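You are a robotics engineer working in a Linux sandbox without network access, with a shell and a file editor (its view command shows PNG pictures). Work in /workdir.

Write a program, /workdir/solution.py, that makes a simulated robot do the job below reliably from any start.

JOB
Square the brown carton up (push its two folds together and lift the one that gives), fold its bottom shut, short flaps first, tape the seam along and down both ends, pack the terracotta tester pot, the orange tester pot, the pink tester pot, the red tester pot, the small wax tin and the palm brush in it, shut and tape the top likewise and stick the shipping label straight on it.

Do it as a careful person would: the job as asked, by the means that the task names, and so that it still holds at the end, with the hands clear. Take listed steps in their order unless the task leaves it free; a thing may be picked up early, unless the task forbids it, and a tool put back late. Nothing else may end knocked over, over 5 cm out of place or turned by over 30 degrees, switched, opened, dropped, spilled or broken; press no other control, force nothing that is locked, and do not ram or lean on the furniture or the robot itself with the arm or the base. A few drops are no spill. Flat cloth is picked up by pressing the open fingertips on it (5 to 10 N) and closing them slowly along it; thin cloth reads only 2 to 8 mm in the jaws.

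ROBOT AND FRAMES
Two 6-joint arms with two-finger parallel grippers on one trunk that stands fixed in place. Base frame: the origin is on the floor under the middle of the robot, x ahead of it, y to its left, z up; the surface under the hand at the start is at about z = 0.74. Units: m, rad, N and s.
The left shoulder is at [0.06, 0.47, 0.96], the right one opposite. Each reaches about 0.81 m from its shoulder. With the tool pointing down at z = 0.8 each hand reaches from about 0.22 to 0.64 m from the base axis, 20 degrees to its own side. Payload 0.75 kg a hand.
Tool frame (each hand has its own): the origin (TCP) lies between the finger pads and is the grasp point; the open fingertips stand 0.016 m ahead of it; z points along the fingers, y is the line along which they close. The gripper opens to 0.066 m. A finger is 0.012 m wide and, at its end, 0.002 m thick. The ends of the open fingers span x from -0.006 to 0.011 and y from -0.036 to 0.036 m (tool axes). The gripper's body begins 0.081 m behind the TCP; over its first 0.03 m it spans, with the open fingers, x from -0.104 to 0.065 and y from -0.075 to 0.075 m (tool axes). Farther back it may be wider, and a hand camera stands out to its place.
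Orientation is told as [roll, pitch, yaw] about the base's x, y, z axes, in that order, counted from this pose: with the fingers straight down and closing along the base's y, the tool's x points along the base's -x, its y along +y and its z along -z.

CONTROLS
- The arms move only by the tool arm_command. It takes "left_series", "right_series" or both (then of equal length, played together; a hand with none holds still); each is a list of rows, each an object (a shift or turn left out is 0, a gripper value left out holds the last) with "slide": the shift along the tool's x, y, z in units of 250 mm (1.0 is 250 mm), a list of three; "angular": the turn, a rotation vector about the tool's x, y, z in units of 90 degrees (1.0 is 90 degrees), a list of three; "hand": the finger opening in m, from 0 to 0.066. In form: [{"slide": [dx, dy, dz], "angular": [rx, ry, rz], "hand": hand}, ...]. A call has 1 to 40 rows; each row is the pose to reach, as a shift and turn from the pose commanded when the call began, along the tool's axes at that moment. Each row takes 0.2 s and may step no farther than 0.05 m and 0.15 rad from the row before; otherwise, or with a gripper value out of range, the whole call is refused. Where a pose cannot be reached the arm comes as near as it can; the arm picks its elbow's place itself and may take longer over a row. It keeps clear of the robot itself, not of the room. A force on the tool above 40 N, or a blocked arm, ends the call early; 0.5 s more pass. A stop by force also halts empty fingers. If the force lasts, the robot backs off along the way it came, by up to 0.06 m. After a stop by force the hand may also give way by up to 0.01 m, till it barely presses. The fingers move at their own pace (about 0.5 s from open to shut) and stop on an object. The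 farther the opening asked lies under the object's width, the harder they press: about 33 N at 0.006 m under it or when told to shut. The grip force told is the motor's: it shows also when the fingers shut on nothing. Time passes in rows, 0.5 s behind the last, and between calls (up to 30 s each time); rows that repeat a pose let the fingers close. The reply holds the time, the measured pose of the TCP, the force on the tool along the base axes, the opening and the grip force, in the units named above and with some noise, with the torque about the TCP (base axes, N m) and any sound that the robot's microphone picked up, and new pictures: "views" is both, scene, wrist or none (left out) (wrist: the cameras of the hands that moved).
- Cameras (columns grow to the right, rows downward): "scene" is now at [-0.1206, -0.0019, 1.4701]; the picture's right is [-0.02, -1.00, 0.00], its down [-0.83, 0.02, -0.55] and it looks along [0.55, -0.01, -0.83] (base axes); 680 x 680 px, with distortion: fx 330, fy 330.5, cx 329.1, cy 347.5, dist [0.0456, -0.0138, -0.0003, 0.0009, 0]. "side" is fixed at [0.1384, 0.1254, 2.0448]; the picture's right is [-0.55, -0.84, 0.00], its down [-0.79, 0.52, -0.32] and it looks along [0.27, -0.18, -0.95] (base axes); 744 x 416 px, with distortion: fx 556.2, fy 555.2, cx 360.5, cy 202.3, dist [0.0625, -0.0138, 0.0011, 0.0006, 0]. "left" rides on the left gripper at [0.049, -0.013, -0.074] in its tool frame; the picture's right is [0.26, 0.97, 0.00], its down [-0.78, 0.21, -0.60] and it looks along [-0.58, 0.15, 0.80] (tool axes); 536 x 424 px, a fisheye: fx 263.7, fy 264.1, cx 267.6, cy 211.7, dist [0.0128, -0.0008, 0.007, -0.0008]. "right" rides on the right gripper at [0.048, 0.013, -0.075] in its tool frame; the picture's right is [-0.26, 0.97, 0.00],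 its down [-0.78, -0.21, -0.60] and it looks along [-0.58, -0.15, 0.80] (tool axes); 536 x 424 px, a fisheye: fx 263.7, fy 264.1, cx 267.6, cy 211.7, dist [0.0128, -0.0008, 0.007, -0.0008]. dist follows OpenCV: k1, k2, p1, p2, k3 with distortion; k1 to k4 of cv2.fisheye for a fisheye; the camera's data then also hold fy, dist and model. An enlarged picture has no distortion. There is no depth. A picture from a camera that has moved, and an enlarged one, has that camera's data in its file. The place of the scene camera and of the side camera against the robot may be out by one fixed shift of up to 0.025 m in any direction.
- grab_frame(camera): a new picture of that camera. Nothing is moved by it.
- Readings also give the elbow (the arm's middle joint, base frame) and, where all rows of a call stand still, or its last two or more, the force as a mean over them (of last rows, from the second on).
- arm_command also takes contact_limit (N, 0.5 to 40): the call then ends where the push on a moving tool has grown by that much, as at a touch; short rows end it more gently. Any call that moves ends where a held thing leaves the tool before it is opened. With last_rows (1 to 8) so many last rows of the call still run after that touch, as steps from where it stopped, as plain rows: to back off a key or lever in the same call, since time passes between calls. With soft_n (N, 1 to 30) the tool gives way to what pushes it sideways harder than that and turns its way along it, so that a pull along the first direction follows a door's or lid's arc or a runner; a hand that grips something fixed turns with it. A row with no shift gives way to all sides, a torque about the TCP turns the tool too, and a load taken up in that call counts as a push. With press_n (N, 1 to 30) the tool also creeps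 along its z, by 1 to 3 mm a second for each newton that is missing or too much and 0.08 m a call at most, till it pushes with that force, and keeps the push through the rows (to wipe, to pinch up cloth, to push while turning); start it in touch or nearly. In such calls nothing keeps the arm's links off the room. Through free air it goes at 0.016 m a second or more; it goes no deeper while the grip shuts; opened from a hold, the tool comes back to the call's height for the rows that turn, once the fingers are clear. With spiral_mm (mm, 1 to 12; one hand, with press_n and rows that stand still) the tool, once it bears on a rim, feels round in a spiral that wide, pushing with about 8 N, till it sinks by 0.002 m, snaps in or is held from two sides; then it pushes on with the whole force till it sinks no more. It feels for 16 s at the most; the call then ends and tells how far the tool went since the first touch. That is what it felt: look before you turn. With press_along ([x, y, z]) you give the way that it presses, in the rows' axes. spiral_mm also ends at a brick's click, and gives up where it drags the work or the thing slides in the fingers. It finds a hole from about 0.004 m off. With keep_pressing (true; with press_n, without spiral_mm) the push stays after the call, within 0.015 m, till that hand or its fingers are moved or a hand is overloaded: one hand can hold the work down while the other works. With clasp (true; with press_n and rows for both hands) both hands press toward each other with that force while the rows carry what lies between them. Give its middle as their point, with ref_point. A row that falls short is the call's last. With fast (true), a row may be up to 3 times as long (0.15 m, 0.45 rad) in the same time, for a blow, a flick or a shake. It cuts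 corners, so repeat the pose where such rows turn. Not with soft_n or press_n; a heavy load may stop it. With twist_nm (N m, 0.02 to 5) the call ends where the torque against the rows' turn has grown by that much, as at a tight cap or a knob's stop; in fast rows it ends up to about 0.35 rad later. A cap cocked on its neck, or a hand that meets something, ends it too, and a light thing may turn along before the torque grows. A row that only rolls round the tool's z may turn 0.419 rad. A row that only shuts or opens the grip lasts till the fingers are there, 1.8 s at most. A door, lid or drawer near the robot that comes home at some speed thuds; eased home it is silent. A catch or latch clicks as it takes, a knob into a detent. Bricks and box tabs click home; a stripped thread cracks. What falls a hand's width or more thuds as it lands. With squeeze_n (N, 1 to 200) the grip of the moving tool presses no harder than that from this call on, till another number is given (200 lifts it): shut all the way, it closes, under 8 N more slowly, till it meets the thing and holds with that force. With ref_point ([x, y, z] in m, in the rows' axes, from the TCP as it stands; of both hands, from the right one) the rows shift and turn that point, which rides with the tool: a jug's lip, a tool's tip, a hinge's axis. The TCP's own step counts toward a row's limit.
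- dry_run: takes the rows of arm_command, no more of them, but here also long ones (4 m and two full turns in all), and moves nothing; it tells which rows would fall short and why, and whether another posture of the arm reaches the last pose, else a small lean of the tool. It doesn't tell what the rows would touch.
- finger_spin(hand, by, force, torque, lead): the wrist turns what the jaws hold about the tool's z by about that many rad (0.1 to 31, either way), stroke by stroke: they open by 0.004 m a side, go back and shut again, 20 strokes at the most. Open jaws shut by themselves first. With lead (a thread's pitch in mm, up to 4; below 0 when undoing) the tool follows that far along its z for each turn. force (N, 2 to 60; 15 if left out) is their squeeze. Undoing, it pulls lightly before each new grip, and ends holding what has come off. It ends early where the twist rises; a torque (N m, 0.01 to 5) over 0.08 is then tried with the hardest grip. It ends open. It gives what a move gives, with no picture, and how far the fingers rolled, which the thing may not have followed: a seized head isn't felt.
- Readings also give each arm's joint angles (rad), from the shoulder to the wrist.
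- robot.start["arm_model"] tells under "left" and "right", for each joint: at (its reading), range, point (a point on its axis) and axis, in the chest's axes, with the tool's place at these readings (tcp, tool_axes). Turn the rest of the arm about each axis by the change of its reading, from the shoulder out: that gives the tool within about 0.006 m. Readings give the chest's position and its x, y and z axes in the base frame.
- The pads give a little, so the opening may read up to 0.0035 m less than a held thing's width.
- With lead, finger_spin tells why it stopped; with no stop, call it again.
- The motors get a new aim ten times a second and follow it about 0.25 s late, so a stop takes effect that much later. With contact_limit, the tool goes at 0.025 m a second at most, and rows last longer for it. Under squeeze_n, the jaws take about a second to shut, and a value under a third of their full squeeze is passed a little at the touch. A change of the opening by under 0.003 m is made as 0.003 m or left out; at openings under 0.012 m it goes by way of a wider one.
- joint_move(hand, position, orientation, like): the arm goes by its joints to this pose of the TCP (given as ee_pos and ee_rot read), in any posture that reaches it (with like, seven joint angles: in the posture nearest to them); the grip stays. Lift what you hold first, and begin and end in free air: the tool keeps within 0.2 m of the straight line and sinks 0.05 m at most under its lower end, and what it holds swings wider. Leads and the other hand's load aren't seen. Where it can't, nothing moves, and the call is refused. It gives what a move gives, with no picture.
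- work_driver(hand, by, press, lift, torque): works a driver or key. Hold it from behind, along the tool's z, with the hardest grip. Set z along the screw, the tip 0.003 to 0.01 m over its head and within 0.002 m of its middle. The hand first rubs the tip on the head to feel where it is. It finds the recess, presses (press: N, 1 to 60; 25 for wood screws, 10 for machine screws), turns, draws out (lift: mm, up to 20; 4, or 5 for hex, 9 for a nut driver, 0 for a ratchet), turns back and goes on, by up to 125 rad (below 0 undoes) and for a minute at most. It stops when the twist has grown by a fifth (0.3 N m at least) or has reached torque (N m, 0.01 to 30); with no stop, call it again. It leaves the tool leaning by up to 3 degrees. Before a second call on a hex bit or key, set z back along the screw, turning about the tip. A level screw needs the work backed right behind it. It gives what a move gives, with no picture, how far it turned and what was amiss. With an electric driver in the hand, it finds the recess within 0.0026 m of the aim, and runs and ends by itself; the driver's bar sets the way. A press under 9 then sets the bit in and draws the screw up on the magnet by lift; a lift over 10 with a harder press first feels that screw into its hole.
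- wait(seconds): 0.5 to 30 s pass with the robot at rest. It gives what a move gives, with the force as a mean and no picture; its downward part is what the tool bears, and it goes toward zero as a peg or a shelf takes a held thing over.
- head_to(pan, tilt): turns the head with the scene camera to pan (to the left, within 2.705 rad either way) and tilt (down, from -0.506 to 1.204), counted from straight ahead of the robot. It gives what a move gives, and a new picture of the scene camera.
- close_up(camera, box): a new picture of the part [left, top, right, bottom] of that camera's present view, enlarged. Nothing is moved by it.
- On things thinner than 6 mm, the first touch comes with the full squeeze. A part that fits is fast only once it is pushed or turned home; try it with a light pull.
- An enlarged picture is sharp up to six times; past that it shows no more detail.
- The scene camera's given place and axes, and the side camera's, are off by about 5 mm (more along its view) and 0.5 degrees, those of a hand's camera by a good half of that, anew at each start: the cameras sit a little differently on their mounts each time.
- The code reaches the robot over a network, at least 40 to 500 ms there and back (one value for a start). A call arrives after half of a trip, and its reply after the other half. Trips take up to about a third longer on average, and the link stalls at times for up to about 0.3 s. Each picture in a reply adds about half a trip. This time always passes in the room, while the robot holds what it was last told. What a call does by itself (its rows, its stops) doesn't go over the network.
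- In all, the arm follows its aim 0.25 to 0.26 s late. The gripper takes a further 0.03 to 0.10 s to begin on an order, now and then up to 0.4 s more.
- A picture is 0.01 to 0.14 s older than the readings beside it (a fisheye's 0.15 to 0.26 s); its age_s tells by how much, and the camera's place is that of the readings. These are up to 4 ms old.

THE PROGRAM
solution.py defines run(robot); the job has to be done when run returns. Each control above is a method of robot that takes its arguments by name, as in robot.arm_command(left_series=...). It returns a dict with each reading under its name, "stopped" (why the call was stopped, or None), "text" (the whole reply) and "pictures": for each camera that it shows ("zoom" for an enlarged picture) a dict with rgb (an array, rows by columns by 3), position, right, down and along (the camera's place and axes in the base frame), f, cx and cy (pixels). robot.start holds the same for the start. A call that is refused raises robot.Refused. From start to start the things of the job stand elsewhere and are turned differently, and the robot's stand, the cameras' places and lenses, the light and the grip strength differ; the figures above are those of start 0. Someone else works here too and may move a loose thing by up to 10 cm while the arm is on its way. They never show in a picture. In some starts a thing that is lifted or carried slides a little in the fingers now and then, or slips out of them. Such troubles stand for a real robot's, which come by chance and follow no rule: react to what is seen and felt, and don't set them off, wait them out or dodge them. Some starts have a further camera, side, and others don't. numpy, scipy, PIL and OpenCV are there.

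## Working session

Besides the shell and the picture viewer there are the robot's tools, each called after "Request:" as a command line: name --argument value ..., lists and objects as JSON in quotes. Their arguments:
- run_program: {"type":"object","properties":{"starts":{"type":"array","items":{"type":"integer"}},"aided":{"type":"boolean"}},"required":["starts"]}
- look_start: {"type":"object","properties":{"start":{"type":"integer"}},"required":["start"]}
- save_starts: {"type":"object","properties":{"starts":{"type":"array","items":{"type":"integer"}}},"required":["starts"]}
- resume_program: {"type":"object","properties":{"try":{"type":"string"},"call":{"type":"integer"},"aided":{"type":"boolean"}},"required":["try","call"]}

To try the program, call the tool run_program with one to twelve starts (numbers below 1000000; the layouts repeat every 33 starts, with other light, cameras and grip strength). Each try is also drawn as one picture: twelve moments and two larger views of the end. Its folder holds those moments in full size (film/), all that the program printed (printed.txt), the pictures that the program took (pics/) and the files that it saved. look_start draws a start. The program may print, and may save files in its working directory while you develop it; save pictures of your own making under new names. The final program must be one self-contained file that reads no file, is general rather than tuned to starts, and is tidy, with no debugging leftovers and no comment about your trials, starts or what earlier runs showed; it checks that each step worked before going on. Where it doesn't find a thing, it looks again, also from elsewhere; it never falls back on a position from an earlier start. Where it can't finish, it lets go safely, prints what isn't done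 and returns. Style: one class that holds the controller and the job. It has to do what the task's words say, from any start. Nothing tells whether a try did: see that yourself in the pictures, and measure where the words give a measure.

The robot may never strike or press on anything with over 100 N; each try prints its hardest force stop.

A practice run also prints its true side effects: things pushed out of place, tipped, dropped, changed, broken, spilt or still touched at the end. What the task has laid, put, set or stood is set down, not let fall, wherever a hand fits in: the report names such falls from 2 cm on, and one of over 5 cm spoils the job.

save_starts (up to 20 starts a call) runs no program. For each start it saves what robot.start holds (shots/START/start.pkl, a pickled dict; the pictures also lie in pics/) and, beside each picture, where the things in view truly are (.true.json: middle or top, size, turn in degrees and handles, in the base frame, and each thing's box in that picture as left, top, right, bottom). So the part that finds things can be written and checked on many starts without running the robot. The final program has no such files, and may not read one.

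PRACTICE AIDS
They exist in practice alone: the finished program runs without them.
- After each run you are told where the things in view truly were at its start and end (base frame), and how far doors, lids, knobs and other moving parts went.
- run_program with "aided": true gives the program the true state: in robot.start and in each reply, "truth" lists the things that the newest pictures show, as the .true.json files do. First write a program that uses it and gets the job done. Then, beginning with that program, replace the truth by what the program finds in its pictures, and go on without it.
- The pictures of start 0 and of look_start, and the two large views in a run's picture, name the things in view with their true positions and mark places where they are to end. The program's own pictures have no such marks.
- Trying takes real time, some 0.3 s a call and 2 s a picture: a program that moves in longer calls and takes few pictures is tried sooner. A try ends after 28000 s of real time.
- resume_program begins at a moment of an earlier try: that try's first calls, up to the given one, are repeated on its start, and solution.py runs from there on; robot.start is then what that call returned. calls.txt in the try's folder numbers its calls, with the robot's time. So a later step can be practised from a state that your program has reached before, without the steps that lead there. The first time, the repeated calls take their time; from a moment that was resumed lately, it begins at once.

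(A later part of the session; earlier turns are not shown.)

View /workdir/tmp/m0.png

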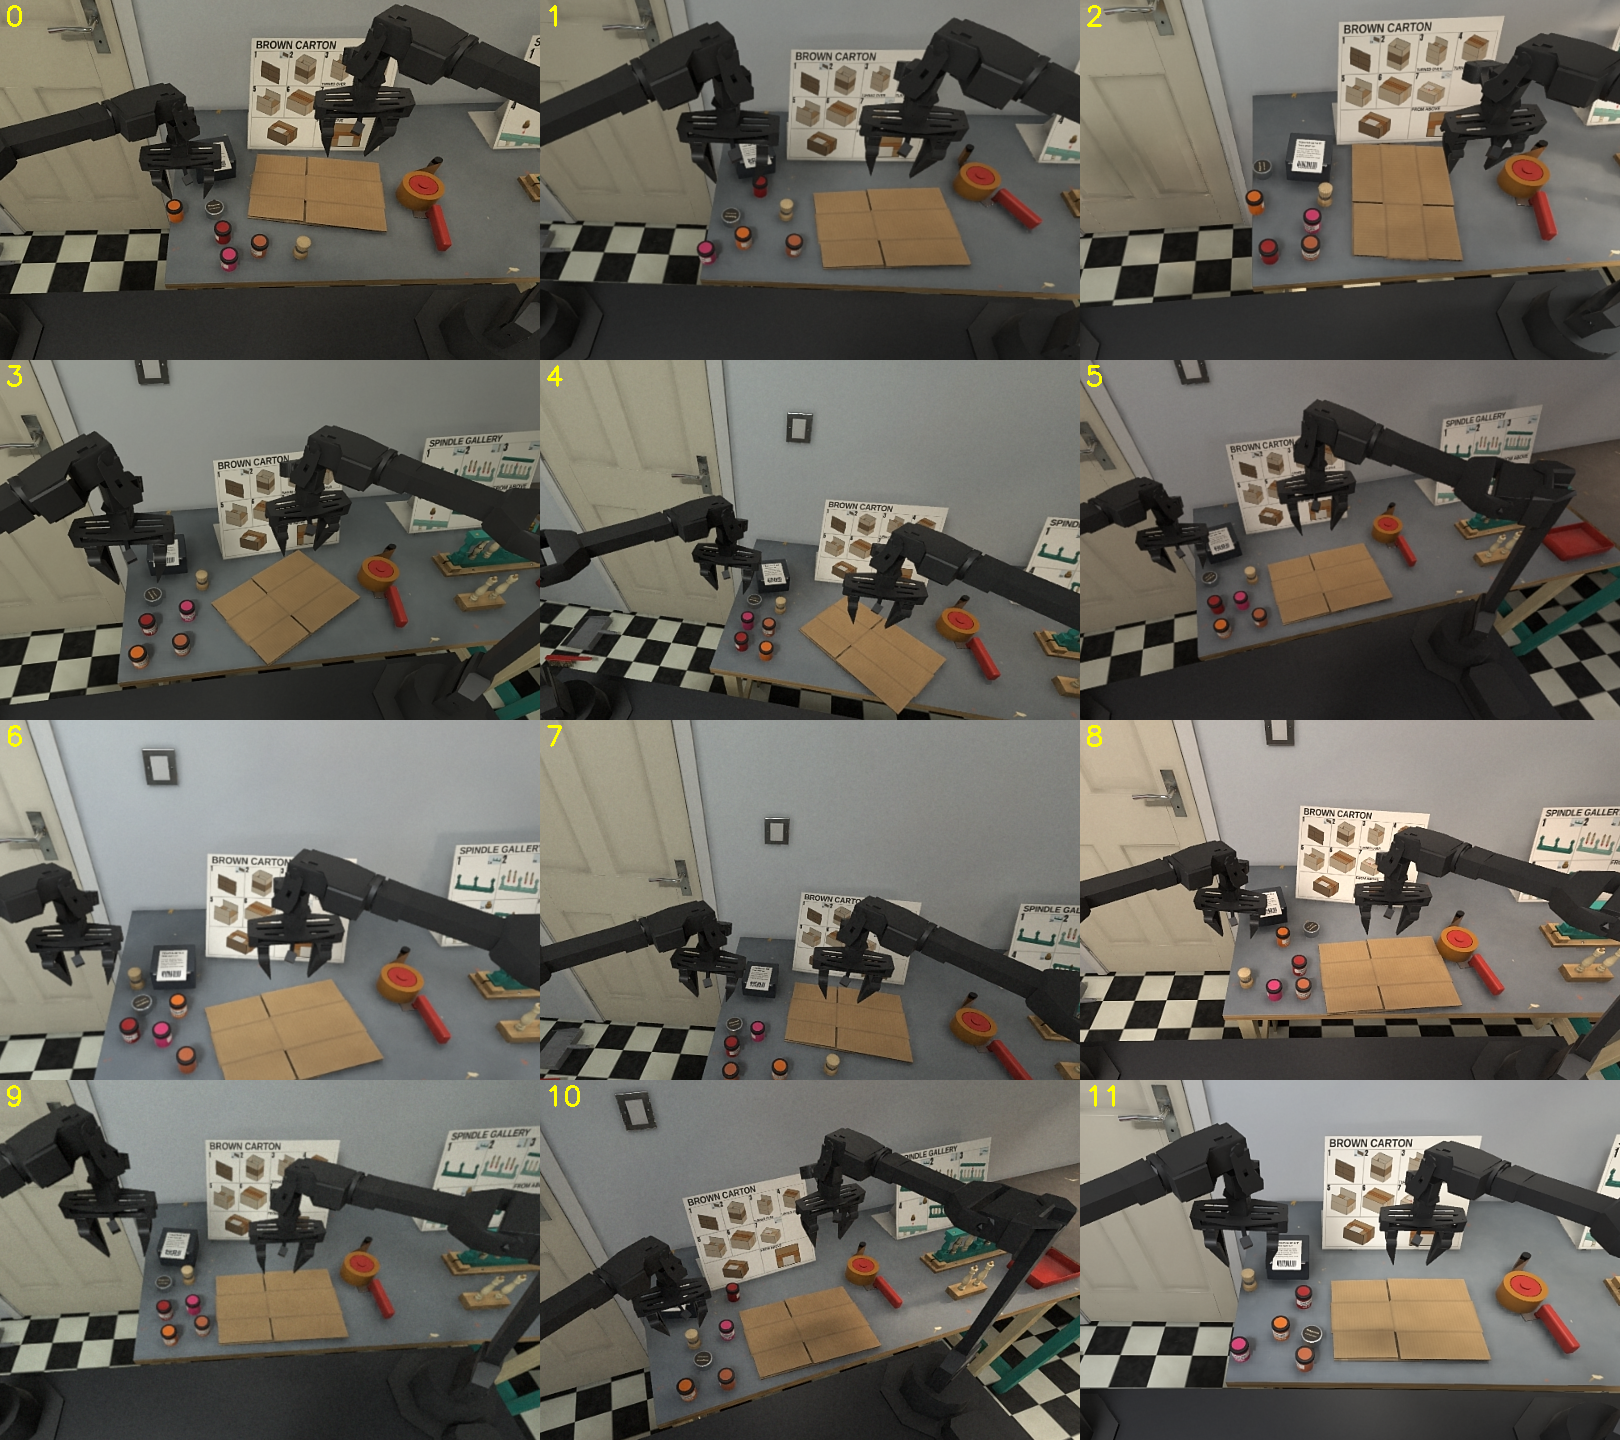

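View /workdir/tmp/m1.png

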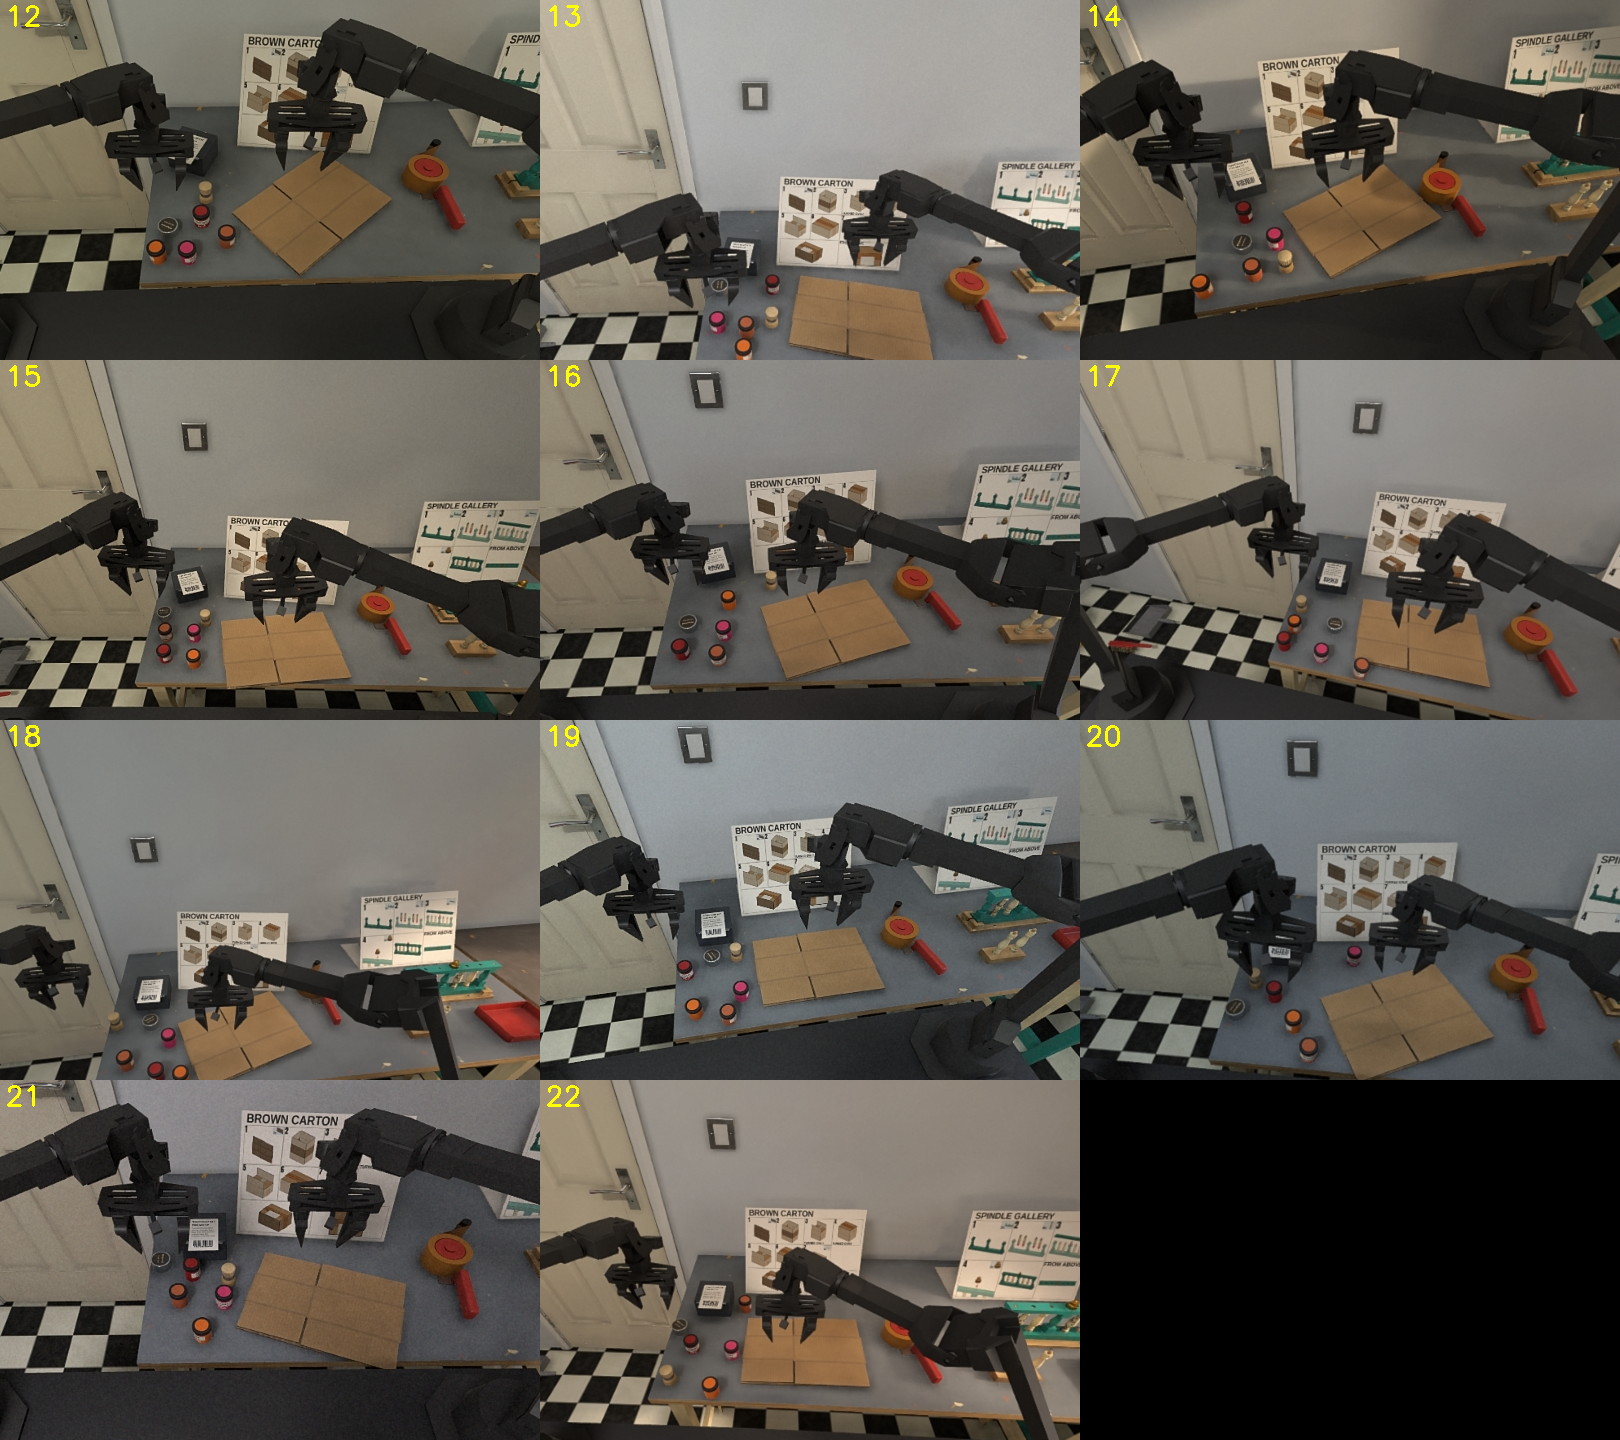

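```bash
cd /workdir; cat > tools/truth.py <<'E'
import json,numpy as np,glob
for s in range(23):
    T={}
    for f in glob.glob(f'shots/{s}/pics/*.true.json'):
        for t in json.load(open(f))['things']: T[t['name']]=t
    if s==0:
        for k,t in T.items(): print(t)
    i=T['brown carton inside']
    print(s,'inside',i['top'],i['size'],i['yaw'],'| feeder',T['label feeder']['centre'],T['label feeder']['yaw'],'lab',T['shipping label']['centre'],T['shipping label']['yaw'], [k for k in T if 'carton' not in k and 'pot' not in k and k not in('palm brush','small wax tin','label feeder','shipping label')])
E
python3 tools/truth.py
cat > solution.py <<'E'
import numpy as np, cv2
from scipy.spatial.transform import Rotation as Rot
R0=np.diag([-1.,1,-1])
def run(robot):
    print([a for a in dir(robot) if not a.startswith('_')])
    r=robot.joint_move(hand='left',position=[0.30,0.35,1.05],orientation=[0,0,0])
    print(r['text'])
    r=robot.joint_move(hand='right',position=[0.25,-0.75,1.05],orientation=[0,0,0])
    print(r['text'])
    r=robot.head_to(pan=-0.25,tilt=0.7)
    p=r['pictures']['scene']
    def px(X):
        d=np.array(X)-p['position']
        return np.array([p['cx']+p['f']*(d@p['right'])/(d@p['along']),p['cy']+p['f']*(d@p['down'])/(d@p['along'])])
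    for X,w in (([0.75,-0.25,0.88],90),([0.75,-0.15,0.93],45),([0.75,-0.35,0.93],45),([0.75,-0.15,0.82],45),([0.75,-0.35,0.82],45),([0.5,-0.55,0.76],60),([0.63,0.04,0.79],40),([0.5,-0.25,0.74],90),([0.38,0.0,0.76],70)):
        c=px(X)
        r=robot.close_up(camera='scene',box=[int(c[0]-w),int(c[1]-w),int(c[0]+w),int(c[1]+w)])
        z=r['pictures']['zoom']
        print(r['text'],{k:(v if k!='rgb' else v.shape) for k,v in z.items()})
    r=robot.joint_move(hand='right',position=[0.45,-0.55,0.95],orientation=[0,0,0])
    print(r['text'])
    r=robot.grab_frame(camera='right')
    r=robot.close_up(camera='right',box=[120,20,420,320])
    z=r['pictures']['zoom']
    print(r['text'],{k:(v if k!='rgb' else v.shape) for k,v in z.items()})
    r=robot.joint_move(hand='right',position=[0.55,-0.25,0.95],orientation=[0,-0.3,0])
    print(r['text'])
    r=robot.grab_frame(camera='right')
    r=robot.close_up(camera='right',box=[100,20,440,360])
    r=robot.joint_move(hand='left',position=[0.52,0.04,0.93],orientation=[0,0,0])
    print(r['text'])
    r=robot.grab_frame(camera='left')
    r=robot.close_up(camera='left',box=[120,20,420,320])
E
```

```text
{'name': 'terracotta tester pot', 'centre': [0.328, -0.081, 0.766], 'size': [0.045, 0.045, 0.052], 'yaw': -155.0, 'tilt': 0, 'foot_top_z': [0.74, 0.792], 'box': [88, 28, 156, 87]}
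{'name': 'brown carton inside', 'top': [0.508, -0.178, 0.823], 'size': [0.208, 0.148], 'yaw': -100.0}
{'name': 'orange tester pot', 'centre': [0.449, 0.143, 0.766], 'size': [0.045, 0.045, 0.052], 'yaw': 113.0, 'tilt': 0, 'foot_top_z': [0.74, 0.792], 'box': [273, 169, 312, 219]}
{'name': 'pink tester pot', 'centre': [0.291, -0.003, 0.766], 'size': [0.045, 0.045, 0.052], 'yaw': -177.0, 'tilt': 0, 'foot_top_z': [0.74, 0.792], 'box': [162, 3, 225, 57]}
{'name': 'red tester pot', 'centre': [0.373, 0.012, 0.766], 'size': [0.045, 0.045, 0.052], 'yaw': 157.0, 'tilt': 0, 'foot_top_z': [0.74, 0.792], 'box': [167, 86, 220, 137]}
{'name': 'small wax tin', 'centre': [0.462, 0.035, 0.754], 'size': [0.054, 0.054, 0.028], 'yaw': -81.0, 'tilt': 0, 'foot_top_z': [0.74, 0.768], 'box': [184, 154, 229, 201]}
{'name': 'palm brush', 'centre': [0.319, -0.188, 0.771], 'size': [0.04, 0.04, 0.062], 'yaw': 37.0, 'tilt': 0, 'foot_top_z': [0.74, 0.802], 'box': [16, 14, 87, 79]}
{'name': 'shipping label', 'centre': [0.61, 0.033, 0.815], 'size': [0.076, 0.114, 0.0], 'yaw': -78.0, 'tilt': 0, 'foot_top_z': [0.814, 0.816], 'box': [153, 257, 215, 310]}
{'name': 'brown carton back bottom flap', 'centre': [0.435, -0.327, 0.751], 'handles': [[0.397, -0.357, 0.751]], 'moves': 'turns', 'axis': [-0.17, -0.99, 0.0], 'pivot': [0.475, -0.334, 0.751], 'now': 0.0, 'shut_open': [90.0, 0.0], 'box': [-38, 47, 69, 169]}
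{'name': 'brown carton left bottom flap', 'centre': [0.471, -0.141, 0.748], 'handles': [[0.435, -0.16, 0.749]], 'moves': 'turns', 'axis': [-0.17, -0.98, 0.03], 'pivot': [0.511, -0.148, 0.748], 'now': 0.0, 'shut_open': [90.0, 0.0], 'box': [46, 102, 126, 156]}
{'name': 'brown carton front bottom flap', 'centre': [0.462, -0.17, 0.742], 'handles': [[0.437, -0.129, 0.742]], 'moves': 'turns', 'axis': [0.17, 0.99, 0.0], 'pivot': [0.502, -0.177, 0.742], 'now': 0.0, 'shut_open': [90.0, 0.0], 'box': [19, 75, 140, 157]}
{'name': 'brown carton right bottom flap', 'centre': [0.433, -0.357, 0.745], 'handles': [[0.406, -0.327, 0.744]], 'moves': 'turns', 'axis': [0.17, 0.98, -0.03], 'pivot': [0.473, -0.364, 0.745], 'now': -0.0, 'shut_open': [90.0, 0.0], 'box': [-2, 85, 31, 114]}
{'name': 'label feeder', 'centre': [0.636, 0.038, 0.777], 'size': [0.12, 0.118, 0.075], 'yaw': -78.0, 'tilt': 0, 'foot_top_z': [0.74, 0.815], 'box': [144, 238, 234, 320]}
{'name': 'brown carton back wall', 'centre': [0.525, -0.343, 0.751], 'moves': 'turns', 'axis': [-0.99, 0.17, 0.0], 'pivot': [0.506, -0.451, 0.749], 'now': 178.0, 'shut_open': [90.0, 0.0], 'box': [-35, 111, 11, 172]}
{'name': 'brown carton left wall', 'centre': [0.557, -0.156, 0.748], 'moves': 'turns', 'axis': [-0.99, 0.17, 0.0], 'pivot': [0.544, -0.234, 0.749], 'now': 2.0, 'shut_open': [90.0, 0.0], 'box': [63, 214, 101, 227]}
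{'name': 'brown carton back top flap', 'centre': [0.615, -0.358, 0.751], 'handles': [[0.646, -0.364, 0.751]], 'moves': 'turns', 'axis': [0.17, 0.99, 0.0], 'pivot': [0.574, -0.351, 0.751], 'now': 0.0, 'shut_open': [90.0, 0.0]}
0 inside [0.508, -0.178, 0.823] [0.208, 0.148] -100.0 | feeder [0.636, 0.038, 0.777] -78.0 lab [0.61, 0.033, 0.815] -78.0 []Traceback (most recent call last):
  File "/workdir/tools/truth.py", line 9, in <module>
    print(s,'inside',i['top'],i['size'],i['yaw'],'| feeder',T['label feeder']['centre'],T['label feeder']['yaw'],'lab',T['shipping label']['centre'],T['shipping label']['yaw'], [k for k in T if 'carton' not in k and 'pot' not in k and k not in('palm brush','small wax tin','label feeder','shipping label')])
                                                            ~^^^^^^^^^^^^^^^^
KeyError: 'label feeder'
```

Request:
run_program --starts '[0]' --aided true

```text
start 0: the program crashed; ended at 13 s after 19 calls; force stops 0; side effects: none; picture: runs/003_start0/film.png
truly, at the start (base frame, m): terracotta tester pot middle [0.328, -0.081, 0.766], turned -155.0 degrees; brown carton inside top [0.508, -0.178, 0.823], turned -100.0 degrees; orange tester pot middle [0.449, 0.143, 0.766], turned 113.0 degrees; pink tester pot middle [0.291, -0.003, 0.766], turned -177.0 degrees; red tester pot middle [0.373, 0.012, 0.766], turned 157.0 degrees; small wax tin middle [0.462, 0.035, 0.754], turned -81.0 degrees; palm brush middle [0.319, -0.188, 0.771], turned 37.0 degrees; shipping label middle [0.61, 0.033, 0.815], turned -78.0 degrees; brown carton back bottom flap middle [0.435, -0.327, 0.751], turned to 0.0 degrees (shut 90.0, open 0.0); brown carton left bottom flap middle [0.471, -0.141, 0.748], turned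 to 0.0 degrees (shut 90.0, open 0.0); brown carton front bottom flap middle [0.462, -0.17, 0.742], turned to 0.0 degrees (shut 90.0, open 0.0); brown carton right bottom flap middle [0.433, -0.357, 0.745], turned to -0.0 degrees (shut 90.0, open 0.0); label feeder middle [0.636, 0.038, 0.777], turned -78.0 degrees; brown carton back wall middle [0.525, -0.343, 0.751], turned to 178.0 degrees (shut 90.0, open 0.0); brown carton left wall middle [0.557, -0.156, 0.748], turned to 2.0 degrees (shut 90.0, open 0.0); brown carton back top flap middle [0.615, -0.358, 0.751], turned to 0.0 degrees (shut 90.0, open 0.0)
truly, at the end (base frame, m): terracotta tester pot middle [0.328, -0.081, 0.766], turned -155.0 degrees; brown carton inside top [0.508, -0.178, 0.823], turned -100.0 degrees; orange tester pot middle [0.449, 0.143, 0.766], turned 113.0 degrees; pink tester pot middle [0.291, -0.003, 0.766], turned -177.0 degrees; red tester pot middle [0.373, 0.012, 0.766], turned 157.0 degrees; small wax tin middle [0.462, 0.035, 0.754], turned -81.0 degrees; palm brush middle [0.319, -0.188, 0.771], turned 37.0 degrees; shipping label middle [0.61, 0.033, 0.815], turned -78.0 degrees; brown carton back wall middle [0.525, -0.343, 0.751], turned to 178.0 degrees (shut 90.0, open 0.0); brown carton left wall middle [0.557, -0.156, 0.748], turned to 2.0 degrees (shut 90.0, open 0.0); brown carton front top flap middle [0.642, -0.201, 0.742], turned to 0.0 degrees (shut 90.0, open 0.0); brown carton front bottom flap middle [0.462, -0.17, 0.742], turned to 0.0 degrees (shut 90.0, open 0.0); brown carton left top flap middle [0.643, -0.171, 0.748], turned to 0.0 degrees (shut 90.0, open 0.0); brown carton back top flap middle [0.615, -0.358, 0.751], turned to 0.0 degrees (shut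 90.0, open 0.0); brown carton left bottom flap middle [0.471, -0.141, 0.748], turned to 0.0 degrees (shut 90.0, open 0.0); brown carton back bottom flap middle [0.435, -0.327, 0.751], turned to 0.0 degrees (shut 90.0, open 0.0)
truly, parts that move: brown carton back bottom flap turns from 90 (shut) to 0 (open) degrees: 0 at the start, 0 to 0 on the way, 0 at the end; brown carton left bottom flap turns from 90 (shut) to 0 (open) degrees: 0 at the start, 0 to 0 on the way, 0 at the end; brown carton front bottom flap turns from 90 (shut) to 0 (open) degrees: 0 at the start, 0 to 0 on the way, 0 at the end; brown carton right bottom flap turns from 90 (shut) to 0 (open) degrees: -0 at the start, -0 to -0 on the way, -0 at the end; brown carton back wall turns from 90 (shut) to 0 (open) degrees: 178 at the start, 178 to 178 on the way, 178 at the end; brown carton left wall turns from 90 (shut) to 0 (open) degrees: 2 at the start, 2 to 2 on the way, 2 at the end; brown carton back top flap turns from 90 (shut) to 0 (open) degrees: 0 at the start, 0 to 0 on the way, 0 at the end; brown carton left top flap turns from 90 (shut) to 0 (open) degrees: 0 at the start, 0 to 0 on the way, 0 at the end
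6, -0.7659]), 'along': array([ 0.742 , -0.1901, -0.6429]), 'f': 1611.2, 'cx': 621.8, 'cy': -174.0, 'age_s': 0.085, 'rgb': (680, 680, 3)}
time_s: 10.2
left_ee_pos: [0.3, 0.3491, 1.0446]
left_ee_rot: [0.011, 0.016, 0.002]
left_force: [3.2, -3.7, 1.1]
left_moment: [0.01, -0.06, 0.03]
left_opening: 0.0659
left_grasp_force: 0.2
left_joint angles: [0.468, -0.283, 0.0, 1.922, -0.002, 1.524, 0.468]
left_elbow: [0.036, 0.4819, 1.2649]
right_ee_pos: [0.4489, -0.5503, 0.9473]
right_ee_rot: [0.0, 0.01, 0.004]
right_force: [1.0, -0.8, 3.0]
right_moment: [0.06, 0.08, 0.12]
right_opening: 0.0659
right_grasp_force: 0.0
right_joint angles: [-0.202, 0.19, 0.0, 1.709, -0.002, 1.255, -0.208]
right_elbow: [0.1731, -0.493, 1.243]
chest position: [0.0003, 0.0, 0.9599]
chest axes: [[1.0, 0.0001, 0.0], [-0.0001, 1.0, 0.0], [0.0, 0.0, 1.0]]
head pan, tilt: [-0.251, 0.698]
1.28 times; it has an f, cx and cy of its own {'position': array([ 0.4014, -0.5376,  1.0203]), 'right': array([ 0.2527,  0.9676, -0.0016]), 'down': array([ 0.7821, -0.2032,  0.589 ]), 'along': array([ 0.5695, -0.1501, -0.8081]), 'f': 337.9, 'cx': 262.2, 'cy': 356.6, 'age_s': 0.193, 'rgb': (536, 536, 3)}
time_s: 12.4
left_ee_pos: [0.3, 0.3493, 1.0447]
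left_ee_rot: [0.01, 0.017, 0.002]
left_force: [3.3, -1.9, 0.5]
left_moment: [-0.02, -0.04, 0.1]
left_opening: 0.0659
left_grasp_force: 0.1
left_joint angles: [0.468, -0.283, 0.0, 1.922, -0.002, 1.524, 0.468]
left_elbow: [0.036, 0.4819, 1.2649]
right_ee_pos: [0.5436, -0.2504, 0.9386]
right_ee_rot: [-0.012, -0.27, 0.013]
right_force: [-9.8, -4.3, -0.7]
right_moment: [-0.05, 0.1, 0.07]
right_opening: 0.0659
right_grasp_force: 0.0
right_joint angles: [0.475, 0.48, 0.0, 1.316, -0.147, 1.112, 0.513]
right_elbow: [0.23, -0.3821, 1.1981]
chest position: [0.0003, 0.0, 0.9599]
chest axes: [[1.0, 0.0001, 0.0], [-0.0001, 1.0, 0.0], [0.0, 0.0, 1.0]]
head pan, tilt: [-0.251, 0.698]
Traceback (most recent call last):
  File "solution.py", line 30, in run
    r=robot.joint_move(hand='left',position=[0.52,0.04,0.93],orientation=[0,0,0])
Refused: it found no way there; nothing moved
```

```bash
cd /workdir; ls -R runs/003_start0; cat runs/003_start0/calls.txt; head -60 runs/003_start0/printed.txt
```

```text
runs/003_start0:
calls.txt
film
film.png
pics
printed.txt
solution.py

runs/003_start0/film:
00_0s.png
01_0s.png
02_6s.png
03_6s.png
04_6s.png
05_6s.png
06_12s.png
07_12s.png
08_12s.png
09_12s.png
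10_13s.png
11_13s.png

runs/003_start0/pics:
000_left.json
000_left.png
000_right.json
000_right.png
000_scene.json
000_scene.png
000_side.json
000_side.png
003_scene.json
003_scene.png
004_zoom.json
004_zoom.png
005_zoom.json
005_zoom.png
006_zoom.json
006_zoom.png
007_zoom.json
007_zoom.png
008_zoom.json
008_zoom.png
009_zoom.json
009_zoom.png
010_zoom.json
010_zoom.png
011_zoom.json
011_zoom.png
012_zoom.json
012_zoom.png
014_right.json
014_right.png
015_zoom.json
015_zoom.png
018_right.json
018_right.png
019_zoom.json
019_zoom.png
1 1.6 s joint_move
2 4.4 s joint_move
3 5.8 s head_to
4 6.1 s close_up
5 6.3 s close_up
6 6.6 s close_up
7 6.9 s close_up
8 7.2 s close_up
9 7.5 s close_up
10 7.8 s close_up
11 8.1 s close_up
12 8.4 s close_up
13 10.2 s joint_move
14 10.4 s grab_frame
15 10.7 s close_up
16 12.4 s joint_move
17 12.6 s grab_frame
18 12.9 s close_up
['Refused', 'start']
time_s: 1.6
left_ee_pos: [0.3016, 0.3481, 1.0453]
left_ee_rot: [0.011, 0.014, 0.002]
left_force: [5.4, -3.9, 2.6]
left_moment: [0.06, -0.05, 0.12]
left_opening: 0.0659
left_grasp_force: 0.1
left_joint angles: [0.469, -0.279, 0.0, 1.916, -0.002, 1.522, 0.469]
left_elbow: [0.037, 0.4807, 1.265]
right_ee_pos: [0.351, -0.2265, 1.0596]
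right_ee_rot: [-0.009, 0.014, 0.004]
right_force: [2.3, 2.2, 1.3]
right_moment: [-0.1, 0.01, -0.02]
right_opening: 0.0659
right_grasp_force: 0.0
right_joint angles: [0.696, 0.079, 0.0, 1.477, 0.002, 1.604, 0.691]
right_elbow: [0.1239, -0.417, 1.254]
chest position: [0.0003, 0.0, 0.9599]
chest axes: [[1.0, 0.0001, 0.0], [-0.0001, 1.0, 0.0], [0.0, 0.0, 1.0]]
head pan, tilt: [-0.021, 0.984]
time_s: 4.4
left_ee_pos: [0.3005, 0.3486, 1.0449]
left_ee_rot: [0.011, 0.016, 0.0]
left_force: [4.8, -3.6, 2.0]
left_moment: [-0.01, -0.1, 0.07]
left_opening: 0.0659
left_grasp_force: 0.1
left_joint angles: [0.468, -0.281, 0.0, 1.918, -0.002, 1.524, 0.468]
left_elbow: [0.0369, 0.4821, 1.265]
right_ee_pos: [0.2517, -0.7501, 1.0427]
right_ee_rot: [0.019, 0.014, -0.004]
right_force: [4.4, -5.5, 2.9]
right_moment: [0.06, 0.08, -0.08]
right_opening: 0.0659
right_grasp_force: 0.0
right_joint angles: [-0.97, -0.049, 0.0, 1.688, -0.002, 1.527, -0.967]
right_elbow: [0.0849, -0.507, 1.2628]
chest position: [0.0003, 0.0, 0.9599]
chest axes: [[1.0, -0.0001, 0.0], [0.0001, 1.0, 0.0], [0.0, 0.0, 1.0]]
head pan, tilt: [-0.021, 0.984]
3.79 times; it has an f, cx and cy of its own {'position': array([-0.1035, -0.0265,  1.4979]), 'right': array([-0.2482, -0.9687,  0.    ]), 'down': array([-0.6228,  0.1596, -0.7659]), 'along': array([ 0.742 , -0.1901, -0.6429]), 'f': 1251.2, 'cx': 336.7, 'cy': 450.5, 'age_s': 0.096, 'rgb': (680, 680, 3)}
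7.57 times; it has an f, cx and cy of its own {'position': array([-0.1035, -0.0265,  1.4979]), 'right': array([-0.2482, -0.9687,  0.    ]), 'down': array([-0.6228,  0.1596, -0.7659]), 'along': array([ 0.742 , -0.1901, -0.6429]), 'f': 2496.8, 'cx': 567.5, 'cy': 629.8, 'age_s': 0.109, 'rgb': (680, 680, 3)}
7.57 times; it has an f, cx and cy of its own {'position': array([-0.1035, -0.0265,  1.4979]), 'right': array([-0.2482, -0.9687,  0.    ]), 'down': array([-0.6228,  0.1596, -0.7659]), 'along': array([ 0.742 , -0.1901, -0.6429]), 'f': 2499.0, 'cx': 107.0, 'cy': 690.2, 'age_s': 0.089, 'rgb': (680, 680, 3)}
7.57 times; it has an f, cx and cy of its own {'position': array([-0.1035, -0.0265,  1.4979]), 'right': array([-0.2482, -0.9687,  0.    ]), 'down': array([-0.6228,  0.1596, -0.7659]), 'along': array([ 0.742 , -0.1901, -0.6429]), 'f': 2496.8, 'cx': 552.3, 'cy': 418.9, 'age_s': 0.089, 'rgb': (680, 680, 3)}
7.58 times; it has an f, cx and cy of its own {'position': array([-0.1035, -0.0265,  1.4979]), 'right': array([-0.2482, -0.9687,  0.    ]), 'down': array([-0.6228,  0.1596, -0.7659]), 'along': array([ 0.742 , -0.1901, -0.6429]), 'f': 2501.2, 'cx': 121.6, 'cy': 486.9, 'age_s': 0.089, 'rgb': (680, 680, 3)}
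5.70 times; it has an f, cx and cy of its own {'position': array([-0.1035, -0.0265,  1.4979]), 'right': array([-0.2482, -0.9687,  0.    ]), 'down': array([-0.6228,  0.1596, -0.7659]), 'along': array([ 0.742 , -0.1901, -0.6429]), 'f': 1880.1, 'cx': -307.4, 'cy': 150.4, 'age_s': 0.102, 'rgb': (680, 680, 3)}
8.53 times; it has an f, cx and cy of its own {'position': array([-0.1035, -0.0265,  1.4979]), 'right': array([-0.2482, -0.9687,  0.    ]), 'down': array([-0.6228,  0.1596, -0.7659]), 'along': array([ 0.742 , -0.1901, -0.6429]), 'f': 2813.6, 'cx': 1045.6, 'cy': 72.5, 'age_s': 0.115, 'rgb': (680, 680, 3)}
3.80 times; it has an f, cx and cy of its own {'position': array([-0.1035, -0.0265,  1.4979]), 'right': array([-0.2482, -0.9687,  0.    ]), 'down': array([-0.6228,  0.1596, -0.7659]), 'along': array([ 0.742 , -0.1901, -0.6429]), 'f': 1252.9, 'cx': 257.9, 'cy': 127.8, 'age_s': 0.095, 'rgb': (680, 680, 3)}
4.88 times; it has an f, cx and cy of its own {'position': array([-0.1035, -0.0265,  1.4979]), 'right': array([-0.2482, -0.9687,  0.    ]), 'down': array([-0.6228,  0.1596, -0.7659]), 'along': array([ 0.742 , -0.1901, -0.6429]), 'f': 1611.2, 'cx': 621.8, 'cy': -174.0, 'age_s': 0.085, 'rgb': (680, 680, 3)}
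time_s: 10.2
left_ee_pos: [0.3, 0.3491, 1.0446]
left_ee_rot: [0.011, 0.016, 0.002]
left_force: [3.2, -3.7, 1.1]
left_moment: [0.01, -0.06, 0.03]
left_opening: 0.0659
left_grasp_force: 0.2
left_joint angles: [0.468, -0.283, 0.0, 1.922, -0.002, 1.524, 0.468]
left_elbow: [0.036, 0.4819, 1.2649]
right_ee_pos: [0.4489, -0.5503, 0.9473]
```

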